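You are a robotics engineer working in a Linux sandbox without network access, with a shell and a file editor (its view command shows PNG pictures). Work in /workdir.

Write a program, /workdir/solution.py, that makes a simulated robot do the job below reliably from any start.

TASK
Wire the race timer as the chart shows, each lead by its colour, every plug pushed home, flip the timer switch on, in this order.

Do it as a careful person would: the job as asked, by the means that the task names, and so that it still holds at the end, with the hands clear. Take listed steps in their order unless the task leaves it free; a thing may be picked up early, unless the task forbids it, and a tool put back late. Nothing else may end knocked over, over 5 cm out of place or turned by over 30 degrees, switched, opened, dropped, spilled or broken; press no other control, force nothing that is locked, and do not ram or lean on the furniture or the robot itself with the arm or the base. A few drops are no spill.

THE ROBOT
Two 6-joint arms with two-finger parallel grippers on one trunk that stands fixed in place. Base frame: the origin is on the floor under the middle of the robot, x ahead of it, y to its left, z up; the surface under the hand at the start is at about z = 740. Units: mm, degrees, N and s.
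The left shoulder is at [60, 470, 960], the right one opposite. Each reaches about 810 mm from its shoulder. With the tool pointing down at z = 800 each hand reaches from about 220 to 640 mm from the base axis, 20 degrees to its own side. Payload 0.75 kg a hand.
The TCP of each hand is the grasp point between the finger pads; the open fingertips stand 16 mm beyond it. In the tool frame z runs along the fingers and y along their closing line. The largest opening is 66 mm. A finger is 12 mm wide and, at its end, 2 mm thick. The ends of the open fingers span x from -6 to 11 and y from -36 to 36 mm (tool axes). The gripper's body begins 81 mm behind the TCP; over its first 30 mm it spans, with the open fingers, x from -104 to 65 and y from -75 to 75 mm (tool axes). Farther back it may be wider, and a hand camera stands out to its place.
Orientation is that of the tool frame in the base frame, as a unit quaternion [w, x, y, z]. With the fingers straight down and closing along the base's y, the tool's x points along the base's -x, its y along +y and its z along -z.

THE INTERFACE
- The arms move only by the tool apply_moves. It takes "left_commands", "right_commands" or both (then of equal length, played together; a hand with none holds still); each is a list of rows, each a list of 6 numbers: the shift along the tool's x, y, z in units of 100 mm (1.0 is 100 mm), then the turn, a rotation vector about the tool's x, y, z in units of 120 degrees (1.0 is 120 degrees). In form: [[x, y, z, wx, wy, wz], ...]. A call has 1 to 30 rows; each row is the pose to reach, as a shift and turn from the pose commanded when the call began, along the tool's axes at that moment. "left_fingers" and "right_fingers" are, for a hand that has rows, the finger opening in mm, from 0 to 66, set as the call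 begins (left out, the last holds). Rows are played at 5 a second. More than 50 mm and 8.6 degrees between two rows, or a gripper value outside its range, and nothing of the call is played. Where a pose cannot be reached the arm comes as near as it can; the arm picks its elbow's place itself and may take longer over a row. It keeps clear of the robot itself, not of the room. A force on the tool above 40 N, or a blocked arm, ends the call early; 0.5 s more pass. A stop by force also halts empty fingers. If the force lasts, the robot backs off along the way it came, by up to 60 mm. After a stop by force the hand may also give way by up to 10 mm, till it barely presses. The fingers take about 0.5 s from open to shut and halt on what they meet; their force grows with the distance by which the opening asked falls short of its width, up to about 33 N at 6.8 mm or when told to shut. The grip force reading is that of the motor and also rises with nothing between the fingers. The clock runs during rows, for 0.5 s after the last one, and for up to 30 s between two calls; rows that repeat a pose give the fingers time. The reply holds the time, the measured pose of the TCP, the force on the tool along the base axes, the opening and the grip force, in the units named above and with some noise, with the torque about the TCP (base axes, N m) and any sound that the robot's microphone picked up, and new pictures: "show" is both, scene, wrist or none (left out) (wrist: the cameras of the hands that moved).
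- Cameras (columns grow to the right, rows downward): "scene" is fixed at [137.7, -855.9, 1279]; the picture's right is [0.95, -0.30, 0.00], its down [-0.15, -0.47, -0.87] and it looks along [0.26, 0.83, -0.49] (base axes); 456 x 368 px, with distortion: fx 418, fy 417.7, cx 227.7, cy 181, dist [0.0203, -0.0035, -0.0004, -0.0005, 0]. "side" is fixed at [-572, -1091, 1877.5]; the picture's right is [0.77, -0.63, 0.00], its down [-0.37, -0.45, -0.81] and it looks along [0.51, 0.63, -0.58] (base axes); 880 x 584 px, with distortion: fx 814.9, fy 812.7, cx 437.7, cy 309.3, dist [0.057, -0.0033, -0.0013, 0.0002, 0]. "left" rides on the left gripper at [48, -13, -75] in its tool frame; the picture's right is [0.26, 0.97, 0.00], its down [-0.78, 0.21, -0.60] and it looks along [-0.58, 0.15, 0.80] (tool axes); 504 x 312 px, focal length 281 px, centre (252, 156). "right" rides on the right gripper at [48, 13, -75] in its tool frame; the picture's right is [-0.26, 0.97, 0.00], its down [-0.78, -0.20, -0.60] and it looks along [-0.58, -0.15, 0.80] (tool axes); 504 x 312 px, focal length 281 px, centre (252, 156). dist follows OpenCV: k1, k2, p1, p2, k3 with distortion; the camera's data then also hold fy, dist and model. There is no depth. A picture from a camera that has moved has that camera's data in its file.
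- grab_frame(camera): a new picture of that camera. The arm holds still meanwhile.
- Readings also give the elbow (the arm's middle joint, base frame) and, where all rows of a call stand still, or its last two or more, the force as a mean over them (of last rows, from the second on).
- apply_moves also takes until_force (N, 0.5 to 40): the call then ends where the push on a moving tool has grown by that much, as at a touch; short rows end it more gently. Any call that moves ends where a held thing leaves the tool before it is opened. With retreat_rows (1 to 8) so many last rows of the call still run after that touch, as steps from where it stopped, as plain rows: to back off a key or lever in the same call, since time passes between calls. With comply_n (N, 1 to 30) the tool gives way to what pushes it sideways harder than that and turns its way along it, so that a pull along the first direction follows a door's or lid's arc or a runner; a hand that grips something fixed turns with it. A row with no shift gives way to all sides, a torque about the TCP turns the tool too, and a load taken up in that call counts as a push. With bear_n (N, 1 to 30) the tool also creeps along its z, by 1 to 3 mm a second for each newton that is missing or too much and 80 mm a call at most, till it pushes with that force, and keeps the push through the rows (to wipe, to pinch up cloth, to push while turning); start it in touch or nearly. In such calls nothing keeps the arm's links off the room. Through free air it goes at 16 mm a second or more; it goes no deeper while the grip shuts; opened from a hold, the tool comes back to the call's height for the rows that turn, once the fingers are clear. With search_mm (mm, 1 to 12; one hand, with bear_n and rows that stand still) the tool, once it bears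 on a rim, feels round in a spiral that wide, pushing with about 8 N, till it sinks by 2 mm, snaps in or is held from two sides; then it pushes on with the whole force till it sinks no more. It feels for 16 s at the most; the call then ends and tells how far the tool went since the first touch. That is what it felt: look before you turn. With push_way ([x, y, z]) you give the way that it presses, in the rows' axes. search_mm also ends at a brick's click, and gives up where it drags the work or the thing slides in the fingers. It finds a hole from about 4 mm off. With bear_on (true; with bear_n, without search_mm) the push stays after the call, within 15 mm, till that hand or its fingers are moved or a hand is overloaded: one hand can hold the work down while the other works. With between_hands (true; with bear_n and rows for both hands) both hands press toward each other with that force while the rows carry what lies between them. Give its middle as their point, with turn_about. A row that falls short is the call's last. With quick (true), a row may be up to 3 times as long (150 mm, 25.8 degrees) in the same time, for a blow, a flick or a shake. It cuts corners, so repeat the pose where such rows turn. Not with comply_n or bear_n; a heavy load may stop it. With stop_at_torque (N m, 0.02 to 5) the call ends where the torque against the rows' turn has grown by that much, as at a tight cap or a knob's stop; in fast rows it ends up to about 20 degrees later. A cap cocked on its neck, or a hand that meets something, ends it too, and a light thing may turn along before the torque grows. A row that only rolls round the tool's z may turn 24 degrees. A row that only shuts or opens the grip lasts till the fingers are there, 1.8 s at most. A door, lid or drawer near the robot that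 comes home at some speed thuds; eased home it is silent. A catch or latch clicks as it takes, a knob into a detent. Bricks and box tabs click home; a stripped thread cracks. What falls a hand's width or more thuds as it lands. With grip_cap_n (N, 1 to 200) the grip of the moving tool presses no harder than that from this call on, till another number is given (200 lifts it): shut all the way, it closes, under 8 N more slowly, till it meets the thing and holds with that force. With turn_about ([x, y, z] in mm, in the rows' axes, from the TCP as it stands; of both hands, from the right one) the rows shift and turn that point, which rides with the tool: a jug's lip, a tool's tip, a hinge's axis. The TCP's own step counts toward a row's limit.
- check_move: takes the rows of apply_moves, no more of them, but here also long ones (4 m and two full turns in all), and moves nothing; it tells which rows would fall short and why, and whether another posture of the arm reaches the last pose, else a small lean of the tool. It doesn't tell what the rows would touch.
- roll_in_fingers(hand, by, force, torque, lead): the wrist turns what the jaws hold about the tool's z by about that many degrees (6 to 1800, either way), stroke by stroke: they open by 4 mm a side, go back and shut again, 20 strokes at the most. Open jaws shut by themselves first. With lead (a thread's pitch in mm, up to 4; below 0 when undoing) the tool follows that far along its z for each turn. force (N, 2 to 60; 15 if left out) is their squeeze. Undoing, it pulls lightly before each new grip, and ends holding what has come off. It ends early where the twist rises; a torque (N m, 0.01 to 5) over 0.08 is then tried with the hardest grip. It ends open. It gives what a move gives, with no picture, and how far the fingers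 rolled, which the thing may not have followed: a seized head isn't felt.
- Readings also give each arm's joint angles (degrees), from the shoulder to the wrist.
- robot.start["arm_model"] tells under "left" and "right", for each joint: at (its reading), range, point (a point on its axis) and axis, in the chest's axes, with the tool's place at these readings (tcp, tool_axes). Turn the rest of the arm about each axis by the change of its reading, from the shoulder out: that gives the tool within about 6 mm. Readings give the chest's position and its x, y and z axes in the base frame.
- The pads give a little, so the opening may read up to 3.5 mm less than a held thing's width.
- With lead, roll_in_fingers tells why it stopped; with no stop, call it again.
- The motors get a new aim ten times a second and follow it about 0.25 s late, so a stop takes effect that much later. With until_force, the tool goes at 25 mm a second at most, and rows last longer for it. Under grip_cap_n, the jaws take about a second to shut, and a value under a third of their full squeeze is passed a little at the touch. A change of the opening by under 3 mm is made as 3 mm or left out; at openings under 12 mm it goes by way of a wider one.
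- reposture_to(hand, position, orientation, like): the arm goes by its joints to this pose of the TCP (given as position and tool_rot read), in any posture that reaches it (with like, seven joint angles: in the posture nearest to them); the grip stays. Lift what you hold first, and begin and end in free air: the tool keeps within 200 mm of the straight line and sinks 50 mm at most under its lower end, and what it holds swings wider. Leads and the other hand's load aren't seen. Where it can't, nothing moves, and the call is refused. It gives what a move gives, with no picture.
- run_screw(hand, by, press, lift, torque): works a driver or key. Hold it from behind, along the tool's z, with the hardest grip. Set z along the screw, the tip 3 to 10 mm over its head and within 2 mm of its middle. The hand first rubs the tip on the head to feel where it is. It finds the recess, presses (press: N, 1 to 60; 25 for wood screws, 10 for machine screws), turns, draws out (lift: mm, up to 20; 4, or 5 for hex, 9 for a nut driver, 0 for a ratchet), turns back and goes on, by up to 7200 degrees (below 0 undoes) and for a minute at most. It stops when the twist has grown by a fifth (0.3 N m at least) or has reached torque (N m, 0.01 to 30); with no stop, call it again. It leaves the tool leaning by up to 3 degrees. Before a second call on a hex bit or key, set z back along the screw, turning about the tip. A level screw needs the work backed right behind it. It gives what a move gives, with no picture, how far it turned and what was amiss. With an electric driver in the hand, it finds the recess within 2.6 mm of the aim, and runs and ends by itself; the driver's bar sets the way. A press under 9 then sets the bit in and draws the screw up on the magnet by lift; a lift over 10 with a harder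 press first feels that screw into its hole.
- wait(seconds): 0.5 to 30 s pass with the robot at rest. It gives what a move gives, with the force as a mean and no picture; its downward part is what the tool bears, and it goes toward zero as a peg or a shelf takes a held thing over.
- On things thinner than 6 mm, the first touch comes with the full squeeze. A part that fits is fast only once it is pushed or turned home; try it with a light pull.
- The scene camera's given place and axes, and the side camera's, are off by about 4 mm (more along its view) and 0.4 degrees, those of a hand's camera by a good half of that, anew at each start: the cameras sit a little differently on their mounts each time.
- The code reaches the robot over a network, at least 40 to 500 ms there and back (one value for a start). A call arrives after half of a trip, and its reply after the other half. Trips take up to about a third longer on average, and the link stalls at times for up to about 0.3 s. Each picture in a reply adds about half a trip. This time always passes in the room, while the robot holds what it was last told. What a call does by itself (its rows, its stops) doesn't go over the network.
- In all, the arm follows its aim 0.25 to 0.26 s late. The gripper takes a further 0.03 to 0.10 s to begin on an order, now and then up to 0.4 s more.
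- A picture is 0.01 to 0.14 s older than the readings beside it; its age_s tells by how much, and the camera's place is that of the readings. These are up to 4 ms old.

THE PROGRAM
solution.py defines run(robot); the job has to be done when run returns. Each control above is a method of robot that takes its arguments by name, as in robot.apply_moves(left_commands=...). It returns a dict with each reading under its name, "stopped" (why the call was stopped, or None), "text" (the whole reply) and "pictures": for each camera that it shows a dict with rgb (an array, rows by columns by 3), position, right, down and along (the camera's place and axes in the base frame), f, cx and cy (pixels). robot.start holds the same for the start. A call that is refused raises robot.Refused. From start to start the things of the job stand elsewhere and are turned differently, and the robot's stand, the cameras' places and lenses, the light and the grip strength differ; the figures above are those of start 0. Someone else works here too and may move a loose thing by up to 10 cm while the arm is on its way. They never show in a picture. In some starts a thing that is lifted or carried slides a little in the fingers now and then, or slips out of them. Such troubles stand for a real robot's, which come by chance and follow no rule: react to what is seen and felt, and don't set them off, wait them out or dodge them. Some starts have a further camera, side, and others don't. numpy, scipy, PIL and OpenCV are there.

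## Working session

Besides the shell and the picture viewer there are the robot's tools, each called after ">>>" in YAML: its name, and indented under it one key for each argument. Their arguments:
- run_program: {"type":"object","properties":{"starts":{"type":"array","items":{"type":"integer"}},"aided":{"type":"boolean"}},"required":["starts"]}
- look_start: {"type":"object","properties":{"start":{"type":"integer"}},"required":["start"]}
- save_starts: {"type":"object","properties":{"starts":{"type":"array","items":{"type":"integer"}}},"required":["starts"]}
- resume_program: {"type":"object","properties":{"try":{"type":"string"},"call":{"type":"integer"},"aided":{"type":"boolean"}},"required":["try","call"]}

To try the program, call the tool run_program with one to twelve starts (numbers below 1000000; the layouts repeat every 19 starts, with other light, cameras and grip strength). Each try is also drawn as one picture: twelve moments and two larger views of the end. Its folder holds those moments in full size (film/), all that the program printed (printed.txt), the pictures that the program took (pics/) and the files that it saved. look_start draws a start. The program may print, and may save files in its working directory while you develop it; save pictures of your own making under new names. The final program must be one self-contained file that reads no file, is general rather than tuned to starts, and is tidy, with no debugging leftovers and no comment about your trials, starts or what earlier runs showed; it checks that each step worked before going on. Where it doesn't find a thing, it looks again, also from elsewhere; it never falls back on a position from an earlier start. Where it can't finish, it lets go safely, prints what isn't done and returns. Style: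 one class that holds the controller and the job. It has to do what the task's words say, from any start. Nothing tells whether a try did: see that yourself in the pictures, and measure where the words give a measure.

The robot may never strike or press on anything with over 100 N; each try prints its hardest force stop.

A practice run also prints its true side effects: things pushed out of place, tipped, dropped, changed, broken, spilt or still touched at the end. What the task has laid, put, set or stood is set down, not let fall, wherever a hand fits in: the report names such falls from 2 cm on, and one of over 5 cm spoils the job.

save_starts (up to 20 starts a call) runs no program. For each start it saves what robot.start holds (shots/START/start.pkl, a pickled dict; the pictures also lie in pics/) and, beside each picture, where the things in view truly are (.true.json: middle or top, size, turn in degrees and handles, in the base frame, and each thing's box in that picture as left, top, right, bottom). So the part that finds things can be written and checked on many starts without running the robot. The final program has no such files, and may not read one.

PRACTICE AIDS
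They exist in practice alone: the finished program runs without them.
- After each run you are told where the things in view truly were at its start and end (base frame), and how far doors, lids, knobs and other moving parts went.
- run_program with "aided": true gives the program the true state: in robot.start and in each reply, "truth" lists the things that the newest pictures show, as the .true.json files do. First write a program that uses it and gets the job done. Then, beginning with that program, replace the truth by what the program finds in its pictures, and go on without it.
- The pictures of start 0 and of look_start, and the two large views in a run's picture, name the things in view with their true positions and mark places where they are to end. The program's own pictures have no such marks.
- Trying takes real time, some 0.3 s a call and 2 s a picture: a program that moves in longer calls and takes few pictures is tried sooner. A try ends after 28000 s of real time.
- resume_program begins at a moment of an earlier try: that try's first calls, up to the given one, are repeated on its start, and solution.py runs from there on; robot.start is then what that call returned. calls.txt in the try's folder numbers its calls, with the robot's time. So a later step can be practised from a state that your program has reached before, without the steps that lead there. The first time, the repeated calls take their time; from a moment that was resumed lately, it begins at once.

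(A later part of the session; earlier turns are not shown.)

```bash
cd /workdir; cat parts/d_cord.py parts/f_plan.py; cat tmp/devjob.py; cat tmp/stub.py
```

```text
# ---------------------------------------------------------------- how the cords lie

# A spot is a plug's x, y and heading. A cord is a row of points from one plug's middle to the other's.
CORD_POINTS = 21
# How far apart the plugs of a straight lead are, and how far its loop reaches once it is plugged in.
LENGTHS = {"yellow": 399.0, "red": 428.0, "blue": 428.0, "black": 273.0, "grey": 273.0}
LOOP_REACH = {"yellow": 165.0, "red": 165.0, "blue": 165.0, "black": 138.0, "grey": 138.0}
# The leads in the order of wiring. Each has the socket to be filled first, the hand on whose side
# its other end trails meanwhile, and where its first plug should set out from: x, least and most y.
APPROACHES = {"blue": ("timer lane 2", "right", -140, -70, -20), "red": ("finish lane 1", "left", -185, -80, 80),
              "grey": ("screen", "left", -195, -60, 80), "black": ("timer power", "left", -145, 60, 110),
              "yellow": ("timer gate", "left", -180, -50, 60)}
# A lead is in the way of what comes nearer to it than this.
NEAR = 36.0
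TABLE_LOW, TABLE_HIGH = np.array([-276.0, -600.0]), np.array([315.0, 600.0])
# The heights of a plug's middle while it is carried over the loops, and the most while its lead hangs from it.
CARRY_HEIGHT, HOIST_HEIGHT = 65.0, 465.0
# How far behind a held plug its stiff cord bends down.
OVERHANG = 45.0
# How far back and how high a plug is on its way down to a lane, in lengths of its lead.
DESCENT = np.array([(0.9, 0.95), (0.72, 0.83), (0.47, 0.65), (0.25, 0.45), (0.09, 0.27)])


def toward(heading):
    return np.stack([np.cos(np.radians(heading)), np.sin(np.radians(heading))], -1)


def bearing(vectors):
    return np.degrees(np.arctan2(vectors[..., 1], vectors[..., 0]))


def excess(values, allowed, scale):
    """A cost that is zero up to what is allowed, and one at a scale beyond that."""
    return np.maximum(0, (values - allowed) / scale) ** 2


def cheapest(moves):
    return min(moves, key=lambda move: move["cost"], default=None)


def spot_of(plug):
    return np.r_[plug[:2, 3], heading_of(plug)]


def spot_pose(spots, height=BODY_HEIGHT / 2):
    return heading_pose(np.multiply(spots, (1, 1, 0)) + (0, 0, height), np.asarray(spots)[..., 2])


def end_spots(cord):
    """The spots of the plugs at the start and at the end of a cord."""
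    return np.c_[cord[[0, -1]], bearing(cord[[0, -1]] - cord[[1, -2]])]


def resample(path, count, length=np.inf):
    """So many evenly spaced points along a path, or along its first length."""
    arc = np.r_[0, np.cumsum(np.linalg.norm(np.diff(path, axis=0), axis=1) + 1e-6)]
    return np.transpose([np.interp(np.linspace(0, min(length, arc[-1]), count), arc, values) for values in path.T])


def curved_cord(one, other, length):
    """The smooth curve of about the cord's length that joins the rear ends of plugs at two spots."""
    share, handles = np.linspace(0, 1, 43)[:, None], np.linspace(0.2, 2.5, 47)[:, None, None] * length
    curves = ((1 - share) ** 2 * ((1 + 2 * share) * one[:2] - share * handles * toward(one[2]))
              + share ** 2 * ((3 - 2 * share) * other[:2] - (1 - share) * handles * toward(other[2])))
    lengths = np.linalg.norm(np.diff(curves, axis=1), axis=2).sum(1)
    return resample(curves[np.argmin(abs(lengths - length) + 0.007 * abs(handles.ravel() - length))], CORD_POINTS)


def straight_cord(spots, length):
    """The cords that trail straight behind plugs at spots."""
    return spots[..., None, :2] - np.linspace(0, length, CORD_POINTS)[:, None] * toward(spots[..., None, 2])


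def winding(cord):
    """Through how many degrees a cord bends in all."""
    return abs(wrap(np.diff(bearing(np.diff(cord, axis=0))))).sum()


def distance_from(points, cords):
    """For each point of the cords, how far it is from the nearest of the points."""
    return KDTree(points).query(cords)[0]


def loop_depth(colour, points):
    """How deep points lie within the loop that a lead makes once it is plugged in; below zero outside it."""
    low, high = sorted(y for y, wanted in SOCKETS.values() if wanted == colour)
    radius = min((high - low) / 2, 120)
    beyond = radius + np.stack([-points[..., 0] - LOOP_REACH[colour],
                                np.maximum(low - points[..., 1], points[..., 1] - high)], -1)
    return radius - np.linalg.norm(np.maximum(beyond, 0), axis=-1) - np.minimum(beyond.max(-1), 0)


def table_room(points):
    """How far points are from the table's edges and from what stands on it."""
    gaps = [np.linalg.norm(np.maximum(0, np.maximum(low - points, points - high)), axis=-1)
            for low, high in OBSTACLES[..., :2]]
    return np.min(gaps + [np.minimum(points - TABLE_LOW, TABLE_HIGH - points).min(-1)], 0)


def all_lanes(colour):
    """The spots behind which a lead has room to lie straight, and its cords there."""
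    spots = np.array(list(itertools.product(range(-195, 240, 25), range(-550, 551, 20), range(-120, 121, 10))), float)
    cords = straight_cord(spots, LENGTHS[colour])
    roomy = table_room(cords).min(1) > 45
    return spots[roomy], cords[roomy]


def unreadiness(colour, cords):
    """The cost of drawing a lead to its first socket, by the plug at the start of each of the cords."""
    _, hand, x, least, most = APPROACHES[colour]
    near, far = cords[..., 0, :], cords[..., -1, :]
    return (excess(abs(near[..., 0] - x), 15, 20) + excess(abs(far[..., 0] - x), 25, 50)
            + excess(abs(near[..., 1] - (least + most) / 2), (most - least) / 2, 25)
            + excess(SIDE[hand] * (near[..., 1] - far[..., 1]), -0.75 * LENGTHS[colour], 30))


def way_out(spot):
    """Where a plug is once it is drawn back from the boxes."""
    return np.r_[spot[0] if abs(spot[1]) > 420 else min(spot[0], -85), spot[1:]]


def plugging_path(start, socket):
    """The spots that take a plug before a socket; from far off it draws its lead along in front of the loops."""
    out, before = way_out(start), np.array([-92, SOCKETS[socket][0], 0])
    first, hand = APPROACHES[SOCKETS[socket][1]][:2]
    if socket == first and SIDE[hand] * (out[1] - before[1]) > 80:
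        return np.array([out, (out[0], before[1] + 25 * SIDE[hand], -60 * SIDE[hand]), before])
    return np.array([out, (out + before) / 2, before])


def retreat_spot(colour):
    """Where a lead's first plug can be put down from before its socket, without pushing the cord back."""
    socket, hand, x = APPROACHES[colour][:3]
    return np.array([x, SOCKETS[socket][0] - 35 * SIDE[hand], -75 * SIDE[hand]])


def drawn_cord(cord, socket):
    """About how a cord lies once the plug at its start is drawn into a socket."""
    path = np.vstack([home_pose(socket)[:2, 3], (-92, SOCKETS[socket][0]), cord[CORD_POINTS // 3:]])
    return resample(path, CORD_POINTS, LENGTHS[SOCKETS[socket][1]])


def room_needed(colour, cord, sockets):
    """Points on the table that a lead passes or covers while it goes from lying so into the sockets."""
    grid = np.array(list(itertools.product(range(-200, 0, 15), range(-330, 300, 15))), float)
    points = [resample(cord, 40)]
    for socket in sockets:
        points += [resample(plugging_path(end_spots(cord)[0], socket)[:, :2], 20), grid[loop_depth(colour, grid) > 0]]
        cord = drawn_cord(cord, socket)[::-1]
        points += [cord] * (socket != sockets[-1])
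    return np.vstack(points)


def hoist_height(colour):
    return min(LENGTHS[colour] + 100, HOIST_HEIGHT)


def laying_arc(colour, lane):
    """The places through which a plug comes down on a lane, so that its hanging lead settles straight behind it."""
    backs, heights = LENGTHS[colour] * DESCENT.T
    return np.c_[lane[:2] - np.outer(np.r_[backs[0], backs], toward(lane[2])), np.r_[hoist_height(colour), heights]]


def breaks_in(table, colour):
    """The places on the table's map at which the picture of a vivid lead is cut by something that lies on it."""
    pieces, count = ndimage.label(table["likeness"][colour] > 0.5, np.ones((3, 3)))
    reached = sum((ndimage.distance_transform_edt(pieces != piece) < 22 for piece in range(1, count + 1)
                   if (pieces == piece).sum() > 30), np.zeros(pieces.shape))
    return table["corner"] + np.argwhere((reached > 1) & (table["seen"] > 0))

    # ------------------------------------------------------------ looking for plugs

    def look(self, hand):
        """Note the loose plugs that a hand's camera shows. Gives the view, its map of the table and these plugs."""
        view = self.view(hand, 12)
        self.take_bearings(view)
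        table = table_map(view, list(OBSTACLES) + self.plugged_blocks())
        plugs = find_plugs(view, table) if table else []
        known = list(plugs)
        for old in self.loose:
            again = [plug for plug in plugs if plug["colour"] == old["colour"] and unmoved(plug["pose"], old["pose"])]
            if again or not table or not wholly_seen(table, old["pose"]):
                known.append(old)
            elif old["quality"] >= SURE:
                self.searched.discard(old["colour"])
        self.loose = []
        for plug in sorted(known, key=lambda plug: -plug["quality"]):
            if not any(same_plug(plug, other) for other in self.loose):
                self.loose.append(plug)
        return view, table, plugs

    def look_down(self, hand, x, y, height):
        """Look at a place from as steeply as the arm can. Gives the map of the table."""
        stations = [tool_pose((x - back, y, height), 0, tilt) for back, tilt in ((70, -20), (130, 0), (200, 15))]
        self.use(hand)
        self.travel(hand, [min(stations, key=lambda tool: self.strain(hand, tool, 66) > 100)], 140, fingers=66)
        return self.look(hand)[1]

    def look_at(self, point):
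        x, y = np.clip(point + (30, 0), (-200, -520), (200 if abs(point[1]) > 400 else -95, 520))
        middle = place(inverse(self.base_pose()), (x, y, 0))[1]
        return self.look_down(self.hand if SIDE[self.hand] * middle > -30 else HANDS[int(middle < 0)], x, y, 165)

    def survey(self, hand):
        for y in TABLE_STATIONS:
            self.look_down(hand, -120, SIDE[hand] * y, 205)

    def forget(self, colour):
        self.loose = [plug for plug in self.loose if plug["colour"] != colour]
        self.searched.discard(colour)

    def failures_at(self, plug):
        return [move for move in self.failures
                if move["plug"]["colour"] == plug["colour"] and same_plug(move["plug"], plug)]

    def join_ends(self, colour):
        """Settle which sightings are a lead's ends, and how its cord lies. An end that is not seen has no quality."""
        fixed = [{"colour": colour, "pose": home_pose(name), "quality": 2.0, "socket": name}
                 for name in self.filled if SOCKETS[name][1] == colour]
        sightings = fixed + [plug for plug in self.loose if plug["colour"] == colour
                             and plug["quality"] > 0.5 + 0.13 * min(2, len(self.failures_at(plug)))]
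        if not sightings:
            self.ends.pop(colour, None)
            return
        first = spot_of(sightings[0]["pose"])
        guess = np.r_[first[:2] - LENGTHS[colour] * toward(first[2]), first[2] + 180]
        if colour in self.cords:
            near, far = sorted(end_spots(self.cords[colour]), key=lambda spot: np.linalg.norm((spot - first)[:2]))
            guess = far if np.linalg.norm((near - first)[:2]) < 60 else guess
        unseen = {"colour": colour, "pose": spot_pose(guess), "quality": 0}
        options = [(sightings[0]["quality"] + (0 if fixed else 0.5), (sightings[0], unseen))]
        for pair in itertools.combinations(sightings, 2):
            one, other = (spot_of(end["pose"]) for end in pair)
            if np.linalg.norm((one - other)[:2]) < LENGTHS[colour] + 30:
                bends = winding(curved_cord(one, other, LENGTHS[colour]))
                options.append((pair[0]["quality"] + pair[1]["quality"] - bends / 800, pair))
        self.ends[colour] = max(options, key=lambda option: option[0])[1]
        self.cords[colour] = curved_cord(*(spot_of(end["pose"]) for end in self.ends[colour]), LENGTHS[colour])

    def doubtful_places(self, colour):
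        """Where to look for a lead's plugs: where they are thought to be, and round about if one is not seen."""
        if colour not in self.ends:
            return list(self.cords[colour][[0, -1]] if colour in self.cords else []) + list(SEARCH_PLACES)
        ends = self.ends[colour]
        places = [end["pose"][:2, 3] for end in ends if end["quality"] < SURE]
        if ends[1]["quality"] == 0:
            within = np.linalg.norm(SEARCH_PLACES - ends[0]["pose"][:2, 3], axis=1) < LENGTHS[colour] + 80
            places += sorted(SEARCH_PLACES[within], key=lambda spot: np.linalg.norm(spot - places[-1]))[:7]
        return places

    def find(self, colour):
        """Look until a lead's plugs are seen well, or no place is left to look at."""
        looked = []
        self.join_ends(colour)
        while colour not in self.searched and len(looked) < 16:
            places = [spot for spot in self.doubtful_places(colour)
                      if all(np.linalg.norm(spot - done) > 40 for done in looked)]
            if not places:
                break
            looked.append(places[0])
            self.look_at(places[0])
            self.join_ends(colour)
        self.searched.add(colour)

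    def lies_on(self, upper, lower):
        """Whether one lead lies across another: it was moved later, or the picture shows it on top."""
        points = resample(self.cords[upper], 60)
        gaps = distance_from(resample(self.cords[lower], 60), points)
        if upper == lower or gaps.min() > 14:
            return False
        if self.moved_at[upper] != self.moved_at[lower]:
            return self.moved_at[upper] > self.moved_at[lower]
        if frozenset((upper, lower)) not in self.cut:
            table = self.look_at(points[gaps < gaps.min() + 5].mean(0))
            self.cut[frozenset((upper, lower))] = [
                colour for colour in (upper, lower) if table and colour in VIVID
                and (distance_from(points[gaps < 30], breaks_in(table, colour)) < 25).any()]
        cut = self.cut[frozenset((upper, lower))]
        return upper not in cut and (lower in cut or lower not in VIVID)

    # ------------------------------------------------------------ planning

    def empty_sockets(self, colour):
        """The empty sockets of a lead, in the order in which they are to be filled."""
        return sorted((name for name in SOCKETS if SOCKETS[name][1] == colour and name not in self.filled),
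                      key=lambda name: name != APPROACHES[colour][0])

    def waiting(self):
        return [colour for colour in APPROACHES if self.empty_sockets(colour)]

    def loose_ends(self, colour):
        """The plugs of a lead that are seen lying on the table, each with the cord from it on."""
        return [(plug, cord) for plug, cord in zip(self.ends[colour], (self.cords[colour], self.cords[colour][::-1]))
< truncated lines 296-377 >
...620, 40))[:200]
        costs = costs[handy, None] + self.holding(hand, lanes[handy], CARRY_HEIGHT if socket else BODY_HEIGHT / 2)
        for index in np.argsort(costs.min(1) + stretch[handy])[:5]:
            lane, tilt = lanes[handy[index]], costs[index].argmin()
            cost = costs[index] + self.laying(hand, inverse(HOLDS[tilt]), colour, lane)[1]
            cost += self.plugging_cost(hand, lane, socket) if socket else 4 + abs(TILTS - 15) / 20
            for plug, _ in self.loose_ends(colour):
                moves += self.best_moves(plug, hand, cost, lane=lane, socket=socket,
                                         cord=straight_cord(lane, LENGTHS[colour]))
        return moves

    def wiring_moves(self, colour):
        """The moves that take a plug into the lead's next socket, or lay the lead ready for that."""
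        socket, first, moves = self.empty_sockets(colour)[0], len(self.empty_sockets(colour)) == 2, []
        for (plug, cord), hand in itertools.product(self.loose_ends(colour), HANDS):
            cost = self.plugging_cost(hand, spot_of(plug["pose"]), socket)
            cost += first * unreadiness(colour, cord) / (1 + self.layings[colour])
            moves += self.best_moves(plug, hand, cost, socket=socket, cord=cord)
        if not first:
            return moves or self.handing_moves(colour, socket)
        lanes, cords = all_lanes(colour)
        ready = unreadiness(colour, cords) < 12
        lanes, cords, hand = lanes[ready], cords[ready], APPROACHES[colour][1]
        costs = unreadiness(colour, cords) + self.layings[colour]
        costs += 0.7 * self.clutter(colour, cords, self.beneath(colour))
        moves += self.laying_moves(colour, hand, lanes, costs + 1, socket)
        costs += self.takes(lanes, socket) + self.clutter(colour, cords[:, :2]) / 2
        return moves + self.laying_moves(colour, hand, lanes, costs)

    def handing_moves(self, colour, socket):
        """The moves that put a lead's second plug where the hand that can push it in reaches it."""
        anchor, moves = self.cords[colour][0], []
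        spots = np.array([(x, y, bearing(np.array([x, y]) - anchor)) for x in (-195, -170, -145)
                          for y in SOCKETS[socket][0] + np.arange(-160, 161, 20)])
        costs = self.takes(spots, socket) + self.clutter(colour, spots[:, None, :2])
        costs += excess(abs(np.linalg.norm(spots[:, :2] - anchor, axis=1) / LENGTHS[colour] - 0.75), 0.1, 0.05)
        for (plug, cord), hand in itertools.product(self.loose_ends(colour), HANDS):
            totals = costs[:, None] + self.holding(hand, spots)
            best = totals.min(1).argmin()
            moves += self.best_moves(plug, hand, totals[best], spot=spots[best], cord=cord)
        return moves

    def parking_moves(self, colour, rooms):
        """The moves that lay a lead clear of the room that others need, now or before its turn comes."""
        (lanes, cords), (socket, hand) = all_lanes(colour), APPROACHES[colour][:2]
        costs = self.clutter(colour, cords, [*rooms, *self.beneath(colour)], 7)
        costs += excess(-table_room(cords).min(1), -70, 18)
        for other in rooms.keys() - {colour}:
            costs += 30 * ramp(distance_from(rooms[other], cords).min(1), NEAR + 22, NEAR + 2)
        for other in self.waiting()[:self.waiting().index(colour)]:
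            _, side, x, least, most = APPROACHES[other]
            cord = straight_cord(np.array([x, (least + most) / 2, -90 * SIDE[side]]), LENGTHS[other])
            gaps = distance_from(room_needed(other, cord, self.empty_sockets(other)), cords).min(1)
            costs += 5 * ramp(gaps, NEAR + 15, NEAR - 10)
        handy = np.argsort(costs)[:1200]
        lanes, cords, costs = lanes[handy], cords[handy], costs[handy]
        regrip = np.minimum(self.holding(hand, lanes).min(1), 9 if rooms else 100)
        costs += np.minimum((unreadiness(colour, cords) + self.takes(lanes, socket)) / 2, 2.5 + regrip)
        return [move for hand in HANDS for move in self.laying_moves(colour, hand, lanes, costs)]

    def cleared(self, move, rooms, depth):
        """The move itself if no lead lies on its lead or in its way; else the move that clears one of them away."""
        colour = move["plug"]["colour"]
        sockets = [] if rooms else self.empty_sockets(colour)
        rooms = {**rooms, colour: room_needed(colour, move["cord"], sockets)}
        others = [other for other in self.waiting() if other != colour and other in self.ends
                  and len(self.empty_sockets(other)) == 2 and self.layings[other] < MOST_LAYINGS]
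        parking = cheapest(
            parking for other in others
            if (other not in rooms and distance_from(rooms[colour], self.cords[other]).min() < NEAR)
            or self.lies_on(other, colour) for parking in self.parking_moves(other, rooms))
        return self.cleared(parking, rooms, depth - 1) if parking and depth else move

    def next_move(self):
        """Go on with the next lead; one that lies beyond the reach of the hand for it is brought over first."""
        for colour in self.waiting():
            move = cheapest(self.wiring_moves(colour)) if colour in self.ends else None
            if move and move["cost"] < 40:
                return self.cleared(move, {}, 4)
            if colour in self.ends and len(self.empty_sockets(colour)) == 2 and self.layings[colour] < MOST_LAYINGS:
                move = cheapest(self.parking_moves(colour, {}))
            if move:
                return self.cleared(move, {colour: move["cord"]}, 4)
        return None
import sys, pickle, time; sys.path.insert(0,'/workdir')
from core import *
np.set_printoptions(precision=1,suppress=True,linewidth=200)
import core
LAST={}
_mp,_fb=core.measure_plug,core.fit_boxes
def mp(view,*a):
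    r=_mp(view,*a); LAST['v']['held']=r; return r
def fb(view,*a):
    r=_fb(view,*a); view['fit']=(r[0],)+r[2:]; return r
core.measure_plug,core.fit_boxes=mp,fb
class Spy:
    def __init__(s,robot): s.r=robot; s.start=robot.start; s.Refused=robot.Refused; s.truth=robot.start.get('truth'); s.n=0
    def grab_frame(s,**k):
        s.n+=1; r=s.r.grab_frame(**k); s.truth=r.get('truth'); return r
    def apply_moves(s,**k): s.n+=1; return s.r.apply_moves(**k)
    def wait(s,**k): s.n+=1; return s.r.wait(**k)
    def reposture_to(s,**k):
        s.n+=1
        try: r=s.r.reposture_to(**k)
        except s.Refused as e: print('REFUSED',e); raise
        print('REPOSTURE',r[k['hand']+'_position']); return r
class Dev(RaceTimerJob):
    def __init__(s,robot,state=None):
        robot=Spy(robot)
        if state:
            s.cut={}; s.moved_at=dict.fromkeys(PLUGS,0.); s.layings=dict.fromkeys(PLUGS,0); s.refuge=None; s.misses=dict.fromkeys(SOCKETS,0)
            s.__dict__.update(pickle.load(open(state,'rb'))); s.robot=robot; robot.n=s.ncall
            if 'left_position' in robot.start: s.reply=robot.start
        else: super().__init__(robot); s.truth0=robot.start.get('truth')
        s.views=[]; s.calls=[]; s.talk=False
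    def calibrate(s):
        if not hasattr(s,'step'): super().calibrate()
    def mark(s,name):
        s.ncall=s.robot.n
        print('MARK',name,'t',s.reply['clock'],'call',s.ncall)
        d={k:v for k,v in s.__dict__.items() if k not in('robot','views','calls')}; d['reply']={k:v for k,v in s.reply.items() if k!='pictures'}
        pickle.dump(d,open(name+'.pkl','wb'))
    def view(s,hand,*a,**k):
        v=super().view(hand,*a,**k); v['tag']=sys._getframe(1).f_code.co_name; v['open']=s.opening(hand); v['clock']=s.reply['clock']; v['base']=s.base_pose(); v['truth']=s.robot.truth; v['call']=s.robot.n; [w.pop('even',0) for w in s.views[-9:-8]]; s.views.append(v); LAST['v']=v; return v
    def play(s,hand,aims,fingers=None,squeeze=200.):
        ok=super().play(hand,aims,fingers,squeeze); r=s.reply
        extra=[l for l in r['text'].split('\n') if not l.startswith(('left','right','chest','clock'))]
        s.calls.append((hand,s.aims[hand],s.reading(hand),s.tool(hand),{k:v for k,v in r.items() if k not in('pictures','truth')},s.robot.n))
        if s.talk or not ok:
            s.log(f"  #{s.robot.n} {r['clock']:.1f}",hand[0],'aim-read',offset(s.reading(hand),s.aims[hand])[:3],'true',s.tool(hand)[:3,3],'F',r[hand+'_force'],'w',s.opening(hand),'g',r[hand+'_grip_force'],(r['stopped'] or '')[:90])
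        return ok
    def truth(s):
        return s.robot.grab_frame(camera='side').get('truth',[])
    def save(s):
        s.log('END',[(c,p[:2]) for c,p,h,t in s.snap() if not any(abs(p[1]-y)<3 and p[0]>-(15.5 if c in('grey','black') else 12.5) and k==c for y,k in SOCKETS.values())]); V=[]
        for w in s.views:
            w={k:v for k,v in w.items() if k not in('even','maps')}; w['hidden']=np.packbits(w['hidden']); V.append(w)
        pickle.dump(dict(views=V,calls=s.calls,errors=s.errors,cov=s.covariance,base=s.base,mounts=s.mounts,given=s.given_mounts,truth=s.truth0),open('log.pkl','wb'))
    def origin(s):
        sw=[t for t in s.truth0 if 'switch' in t['name']][0]['centre']; return np.array([sw[0]-48,sw[1]+47,740])
    def true_plugs(s,colour,T=None):
        return [(np.array(t['centre'])-s.origin(),t.get('yaw'),t.get('tilt')) for t in (T or s.truth()) if t['name']==colour+' plug']
    def log(s,*a): print(f"[{s.reply['clock']:.0f} #{s.robot.n} v{len(s.views)-1}]",*a,file=open('trace.txt','a'))
    def near(s,colour,p):
        T=s.robot.truth
        if not T: return None
        c=[(np.array(t['centre'])-s.origin(),t.get('yaw'),t.get('tilt')) for t in T if t['name']==colour+' plug']
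        return min(c,key=lambda c:np.linalg.norm(c[0]-p)) if c else None
    def snap(s):
        T=[]
        for cam in ('scene','side'):
            if cam in s.robot.start['pictures'] and s.truth0: T+=[t for t in s.robot.grab_frame(camera=cam).get('truth',[]) if t['name'].endswith(' plug') and not any(t['name']==u['name'] and np.linalg.norm(np.subtract(t['centre'],u['centre']))<5 for u in T)]
        return [(t['name'].split()[0],np.array(t['centre'])-s.origin(),t['yaw']+90,t['tilt']) for t in T]
    def next_move(s):
        s.step=getattr(s,'step',0)+1; assert s.step<=getattr(s,'limit',99) and s.reply['clock']<getattr(s,'cap',1700); T=s.snap(); s.ncall=s.robot.n
        d={k:v for k,v in s.__dict__.items() if k not in('robot','views','calls')}; d['reply']={k:v for k,v in s.reply.items() if k!='pictures'}
        t=time.process_time(); m=super().next_move(); d['move']=m; d['T']=T
        pickle.dump(d,open(f's{s.step}.pkl','wb'))
        s.log('STEP',s.step,'cpu %.1f'%(time.process_time()-t),{'/'.join(sorted(k)):v for k,v in s.cut.items()} if s.step<3 else '',' '.join(c[:3]+':'+','.join('%.2f'%e['quality'] for e in s.ends.get(c,[])) for c in s.waiting() if min([e['quality'] for e in s.ends.get(c,[])],default=0)<SURE))
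        return m
    def attempt(s,step,*a):
        def f(*a):
            try: step(*a)
            except RuntimeError as e: s.log('  SETBACK',e); raise
        return super().attempt(f,*a)
    def inspect(s):
        s.ninsp=getattr(s,'ninsp',0)+1; s.mark(f'insp{s.ninsp}'); s.log('INSPECT'); super().inspect()
    def switch_on(s):
        s.mark('switch'); s.log('SWITCH'); super().switch_on()
    def reseat(s,socket,gap):
        s.log('  reseat',socket); return super().reseat(socket,gap)
    def back_off(s,hand):
        x=s.tip(hand)[0]; r=super().back_off(hand); s.log('   back',r,'%.1f'%(s.tip(hand)[0]-x)); return r
    def pick(s,m):
        P=m['plug']['pose']; s.log('  pick',m['plug']['colour'],m['hand'],'t',m['tilt'],'lean',m['lean'],'->',m['lane'] if m['lane'] is not None else '',m['socket'] or '','cost %.1f q %.2f crowd %.1f'%(m['cost'],m['plug']['quality'],m['plug']['crowding']),P[:2,3],'%.0f'%heading_of(P))
        super().pick(m); v=s.views[-1]
        s.log('  held w',s.opening(m['hand']),'fit %.2f %.2f %.2f'%(s.views[-3]['held'][1],s.views[-2]['held'][1],v['held'][1]),'Fz %.0f'%([c for c in s.calls if c[4][m['hand']+'_gripper_width']>20][-2][4][m['hand']+'_force'][2]),'grip',offset(np.eye(4),hold_pose(m['tilt'])@s.grip)[[0,2,4]],'truth',s.near(s.held,P[:3,3]))
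    def put_down(s,hand,spot):
        c=s.held; super().put_down(hand,spot); s.log('  put',[(p[:2],round(h)) for k,p,h,t in s.snap() if k==c])
    def hoist(s,hand,cord):
        s.T0=s.snap(); super().hoist(hand,cord); s.report('hoist')
    def lay(s,hand,lane):
        super().lay(hand,lane); s.report('lay')
    def report(s,tag):
        T=s.snap(); moved=[(k,p[:2],'%.0f'%min(np.linalg.norm(p-q) for c,q,_,_ in s.T0 if c==k)) for k,p,h,t in T if k!=s.held and min([np.linalg.norm(p-q) for c,q,_,_ in s.T0 if c==k],default=0)>12]; s.T0=T; P=s.held_plug(s.hand)
        s.log('   '+tag,P[:3,3],'%.0f'%heading_of(P),'far',[(p,round(h),t) for k,p,h,t in T if k==s.held and np.linalg.norm(p-P[:3,3])>30],*(['MOVED',moved] if moved else []))
    def renewed_aim(s,hand):
        s.log('  SHORT',re.findall(r'out of reach.*',s.reply['text'])[0][40:130],s.tool(hand)[:3,3]); return super().renewed_aim(hand)
    def sight_socket(s,hand,socket):
        t0=s.tip(hand); g=s.grip; r=super().sight_socket(hand,socket); v=s.views[-1]; H=socket_place(socket); P=s.held_plug(hand)
        n=s.near(s.held,H)
        s.log('   sight',sys._getframe(1).f_code.co_name,r,'tip',t0-H,'->',s.tip(hand)-H,'dgrip',offset(np.eye(4),inverse(g)@s.grip)[[0,2,4]],'fit %.2f'%v['held'][1],v['fit'][1],v['fit'][2],'true',None if n is None else (n[0]-H+((36+PLUGS[s.held][1])/2,0,0),n[1]+90,n[2]))
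        return r
    def feel_face(s,hand,socket):
        r=super().feel_face(hand,socket); s.log('   felt %.1f'%r[0]); return r
    def push(s,hand,mouth):
        d0=s.tip(hand)[0]-mouth[0]; n=len(s.calls)
        r=super().push(hand,mouth); s.log('   push','%.1f'%d0,' '.join(f"{f}:{place(c[3]@s.grip,tip_of(s.held))[0]-mouth[0]:.1f}{'S'*('snap' in c[4]['text'])}({mouth[2]-(c[3]@s.grip)[2,3]:.1f},{c[4][hand+'_force'][0]:.0f})" for f,c in zip(PUSH_FORCES,s.calls[n:-1])),'STOP'*bool(s.calls[-2][4]['stopped'])); return r
    def tip_over(s,hand,colour):
        super().tip_over(hand,colour); s.log('  tipped',s.tipping)
    def standing_out(s,socket):
        r=super().standing_out(socket); v=s.views[-1]; n=s.near(SOCKETS[socket][1],socket_place(socket)); s.log('CHECK',socket,r and round(r,1),'fit %.2f'%v['held'][1],None if n is None else n[0]-socket_place(socket)); return r
    def look_at_switch(s,hand):
        r=super().look_at_switch(hand); s.log('KNOB',hand,'%.1f'%r,[t['now'] for t in s.robot.truth or [] if 'switch' in t['name']]); return r
    def insert(s,hand,socket):
        super().insert(hand,socket); s.log('  IN',socket)
    def square_grip(s,hand,colour):
        w=s.opening(hand); g=s.grip; super().square_grip(hand,colour); s.log('  squared',s.tipping,w,'->',s.opening(hand),offset(np.eye(4),inverse(g)@s.grip))
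import sys; sys.path.insert(0,'/workdir/tmp')
from devjob import *
def run(robot):
    j=Dev(robot)
    try: j.do_job()
    finally: j.save()
```

```bash
cd /workdir; sed -n 275,360p parts/e_ctl.py; sed -n 1,130p parts/g_job.py
```

```text
            raised = [shifted(stop, z=max(0, level - stop[2, 3])) for stop in stops]
            path = [self.reading(hand)]
            for stop in raised[bool(stops[0][2, 3] > level - 8):] + stops[-1:] * bool(stops[-1][2, 3] < level):
                path += self.line(hand, path[-1], self.solve(hand, stop), pace)
            if all(self.clearance(self.true_tool(hand, reading)[0], opening) > room for reading in path[2:]):
                break
        self.follow(hand, path[1:], fingers)

    def run_up(self, hand, target, way, length, fingers=None, free=True):
        """Come to a true pose along a way on which the joints' friction lags alike each time.

        A run-up through free air measures that lag; the next ones along the same way allow for it.
        A joint that the way hardly moves gets a swing of its own, from the side with more room.
        """
        shoulder, back = self.shoulders[hand], self.in_base(-length * way)
        signs, lag = self.runs.get((hand, tuple(way)), (None, np.zeros(6)))
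        goal = self.angles(hand, self.solve(hand, target)) + lag
        aim = forward(shoulder, goal)[0]
        path = np.array([self.angles(hand, shifted(aim, *(back * share))) for share in RUN_UP])
        if free:
            _, points, axes = forward(shoulder, goal)
            roomier = np.cross(axes, aim[:3, 3] - points)[:, 0] * (TABLE_LOW[0] / 2 - target[0, 3])
            signs = np.sign(np.where(abs(path[0] - goal) > 0.5, path[0] - goal, roomier))
        path += np.outer(ramp(np.array(RUN_UP), 0.3, 1), signs * np.maximum(0, LEAST_RUN - signs * (path[0] - goal)))
        aims = [forward(shoulder, angles)[0] for angles in path]
        if not self.play(hand, self.line(hand, self.aims[hand], aims[0], 15.0) + aims, fingers):
            raise RuntimeError("the %s arm was stopped near its goal" % hand)
        if free:
            self.runs[hand, tuple(way)] = signs, np.clip(goal - self.angles(hand), -3, 3)

    def holding_aim(self, hand, way):
        """The aim that keeps the tool where it is, with the lag of a run-up."""
        return forward(self.shoulders[hand], self.angles(hand) + self.runs[hand, tuple(way)][1])[0]

    def loaded(self, hand, aim, point, force):
        """The aim at which the soft joints leave the tool where it is while a point of it pushes with a force."""
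        angles = self.angles(hand, aim)
        tool, points, axes = forward(self.shoulders[hand], angles)
        torques = np.cross(axes, place(tool, point) - points) @ self.in_base(force) / 1000.0
        return forward(self.shoulders[hand], angles + torques / JOINT_STIFFNESS)[0]

    def rest_pose(self, hand):
        return self.base_pose() @ tool_pose((290, 400 * SIDE[hand], TABLE_HEIGHT + 230), 0, 10)

    def park(self, hand):
        if np.linalg.norm(offset(self.tool(hand), self.rest_pose(hand))[:3]) > 40:
            self.travel(hand, [self.rest_pose(hand)], 130)

    def use(self, hand):
        """Let a hand have the table to itself."""
        if hand != self.hand:
            self.park(self.hand)
        self.hand = hand

    def calibrate(self):
        """Find the boxes, the cameras' true mounts, and how far each arm is from its readings."""
        views = {name: make_view(picture) for name, picture in self.reply["pictures"].items()}
        for hand in HANDS:
            views[hand].update(hidden=finger_mask(hand, 66, views[hand]["hidden"].shape, 8), worth=0.4)
        self.base = inverse(guess_boxes(list(views.values()), TABLE_HEIGHT))
        for hand in HANDS:
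            self.park(hand)
            tips = self.view(hand)
            tips.update(pose=self.given_mounts[hand], hidden=tips["hidden"] & False,
                        even=np.maximum(tips["even"], views[hand]["even"]))
            self.mounts[hand] = shifted(self.given_mounts[hand], *fit_mount(tips))
        for hand in HANDS:
            self.use(hand)
            self.find_boxes(hand)
            self.survey(hand)

    def find_boxes(self, hand):
        """Look at the boxes from one side and another until four views agree."""
        unbiased, fitted, missed = (self.errors.copy(), self.covariance.copy()), 0, 0
        for x, y, z, heading, tilt in 3 * BEARING_STATIONS:
            self.travel(hand, [tool_pose((x, SIDE[hand] * y, z), SIDE[hand] * heading, tilt)], 120)
            view = self.view(hand)
            guesses = search_boxes(view, 5, 2) if fitted else search_boxes(view, 14, 4)
            found = self.take_bearings(view, guesses, 1 if fitted else 2) is not None
            fitted, missed = fitted + found, missed + (fitted > 0 and not found)
            if fitted == 4:
                return
            if missed > 2 * fitted:
                (self.errors, self.covariance), fitted, missed = map(np.copy, unbiased), 0, 0
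        if fitted < 2:
            raise RuntimeError("the %s hand's camera did not find the boxes" % hand)

    # ------------------------------------------------------------ taking and putting down

    def correct_grip(self, tool, plug):
        """Note how a plug sits in the fingers; these centre it and set its heading."""
        step = offset(np.eye(4), inverse(tool @ self.grip) @ plug)
        self.grip = self.grip @ nudge(np.eye(4), step * (1, 0, 1, 0, 1, 0))

    def measure_grip(self, view):
        """Find how the plug sits in the fingers. Gives whether it was seen there."""
        bare = dict(view, hidden=np.zeros_like(view["hidden"]))
        plug, fitting = measure_plug(bare, self.held, view["tool"] @ self.grip, HELD_SPREADS)
        if fitting > 0.45:
            self.correct_grip(view["tool"], plug)
        return fitting > 0.45

    def locate(self, hand, plug):
        """Look at a plug from close by, and give its pose."""
        stations = [lying(plug["pose"]) @ heading_pose((0, 0, 0), swing) @ tool_pose((-back, 0, 85), 0, tilt)
                    for swing in (0, -20, 20, -40, 40)
                    for back, tilt in ((27, 0), (45, 10), (10, -10), (65, 20), (-10, -20))]
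        self.travel(hand, [min(stations, key=lambda tool: round(self.strain(hand, tool, 66) / 3))], 100, fingers=66)
        view, _, plugs = self.look(hand)
        near = [seen["pose"] for seen in plugs if same_plug(seen, plug) and seen["colour"] == plug["colour"]
                and abs(wrap(heading_of(seen["pose"]) - heading_of(plug["pose"]))) < 40]
        found, fitting = measure_plug(view, plug["colour"], lying((near + [plug["pose"]])[0]), CLOSE_SPREADS)
        if not near and fitting < 0.8:
            raise RuntimeError("the %s plug is not where it was seen" % plug["colour"])
        return lying(found)

    def pick(self, move):
        """Take a plug off the table by the sides of its body."""
        hand, colour, hold = move["hand"], move["plug"]["colour"], hold_pose(move["tilt"], move["lean"])
        width = PLUGS[colour][0]
        self.use(hand)
        plug = self.locate(hand, move["plug"])
        self.run_up(hand, shifted(plug @ hold, z=20), -UP, 40, fingers=width + 16)
        closer, fitting = measure_plug(self.view(hand, 3), colour, plug, CLOSE_SPREADS)
        if fitting < 0.45:
            raise RuntimeError("the %s plug is not under the fingers" % colour)
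        plug, gap = lying(closer), 16 if move["plug"]["crowding"] < 0.5 else 11
        self.run_up(hand, shifted(plug @ hold, z=-3), -UP, 40, fingers=width + gap, free=False)
        self.relax(hand)
        rise = (self.tool(hand) - plug @ hold)[2, 3]
        if rise > 7:
            raise RuntimeError("the fingers came down on something at the %s plug" % colour)
        if move["socket"]:
            self.flatten(hand)
        self.grip = inverse(hold_pose(move["tilt"]))
        self.correct_grip(self.tool(hand), shifted(plug, z=min(0, rise)))
        if not self.set_fingers(hand, 0) or abs(self.opening(hand) - width) > 3:
            self.set_fingers(hand, 0)
        if width > BODY_HEIGHT and abs(self.opening(hand) - (BODY_HEIGHT - 1.2)) < 1.5:
            self.tip_over(hand, colour)
            raise RuntimeError("the %s plug stood on its narrow side" % colour)
        widest = width + 0.6 + 0.1 * abs(move["lean"])
        if widest < self.opening(hand) < width + 5:
            self.square_grip(hand, colour)
        if not width - 3 < self.opening(hand) < widest:
            raise RuntimeError("the fingers shut to %.1f mm on the %s plug" % (self.opening(hand), colour))
        self.held, self.refuge = colour, spot_of(plug)
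        self.shift(hand, (CARRY_HEIGHT - BODY_HEIGHT / 2) * UP)
        if not self.measure_grip(self.view(hand)):
            raise RuntimeError("the %s plug does not sit well in the fingers" % colour)

    def flatten(self, hand):
        """A bent cord may prop up a plug's rear: press it flat by sliding lightly shut fingers down its sides."""
        down = self.reading(hand)
        self.shift(hand, 6 * UP)
        self.set_fingers(hand, 0, LIGHT_SQUEEZE)
        self.follow(hand, self.line(hand, self.reading(hand), shifted(down, z=-5), 3))
        self.relax(hand)

    def sits_well(self, socket):
        """Whether the fingers hold enough of the plug, and leave room for it to go home."""
        x, _, z = place(inverse(self.grip), (TIP_REAR, 0, TIP_DEPTH))
        return x > -12 and z < -1 and hand_clearance(OBSTACLES, home_pose(socket) @ inverse(self.grip), 13) > 1

    def roll_over(self, hand, colour):
        """Set a plug down rolled to one side, to the other the next time, and open the fingers. Gives its pose."""
        start, options = way_out(spot_of(self.held_plug(hand))), []
        for x, swing, roll in itertools.product((start[0], -150), (0, -30, 30), (-42, 42)):
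            plug = heading_pose((x, start[1], 13), start[2] + swing, 0, roll)
            tool = plug @ inverse(self.grip)
            cost = self.strain(hand, tool, 22) + self.clutter(colour, plug[None, :2, 3]) / 2
            cost += excess(abs(self.rough_angles(hand, tool) - self.angles(hand)).max(), 90, 15)
            cost += abs(swing) / 40 + abs(x - start[0]) / 60 + 4 * (roll * self.tipping > 0)
            options.append((cost, roll, plug))
        _, self.tipping, plug = min(options, key=lambda option: option[0])
        self.shift(hand, 25 * UP)
        self.carry(hand, [shifted(plug, z=22)])
        self.run_up(hand, plug @ inverse(self.grip), -UP, 22, free=False)
        self.relax(hand)
        self.set_fingers(hand, max(BODY_HEIGHT + 8, self.opening(hand) + 5))
        return plug

    def tip_over(self, hand, colour):
        """Lay a plug that is held by its wide sides down on one of these."""
        plug = self.roll_over(hand, colour)
        self.shift(hand, -35 * np.sign(self.tipping) * lying(plug)[:3, 1] + 6 * UP, 8)
        self.shift(hand, 60 * UP, 15)

    def square_grip(self, hand, colour):
        """Change from the edges of a plug to its sides, where its twisted cord keeps it standing on an edge.

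        Let go in rolled fingers, it springs back and so faces them. These take it by its top,
        come upright, and slide down it, open too little to let it roll.
        """
        plug = lying(self.roll_over(hand, colour))
        self.set_fingers(hand, 0)
        self.shift(hand, 25 * UP)
        self.carry(hand, [shifted(plug, z=25)])
        self.run_up(hand, shifted(plug @ inverse(self.grip), z=-3), -UP, 25, free=False)
        self.set_fingers(hand, PLUGS[colour][0] + 3)
        self.relax(hand)
        self.set_fingers(hand, 0)

    def carry(self, hand, plugs):
        """Take the held plug through poses; rather than turn the long way round, the wrist falls a little short."""
        tools, roll = [], self.angles(hand)[5]
        for plug in plugs:
            wanted = self.rough_angles(hand, plug @ inverse(self.grip))[5]
            onward = roll + wrap(wanted - roll)
            roll = np.clip(onward, -170, 170) if abs(onward) < 200 else wanted
            tools.append(plug @ inverse(self.grip) @ pose(axes=about(2, roll - wanted)))
        self.travel(hand, tools, min(tool[2, 3] for tool in tools), 22)

    def held_plug(self, hand):
        return self.tool(hand) @ self.grip
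```

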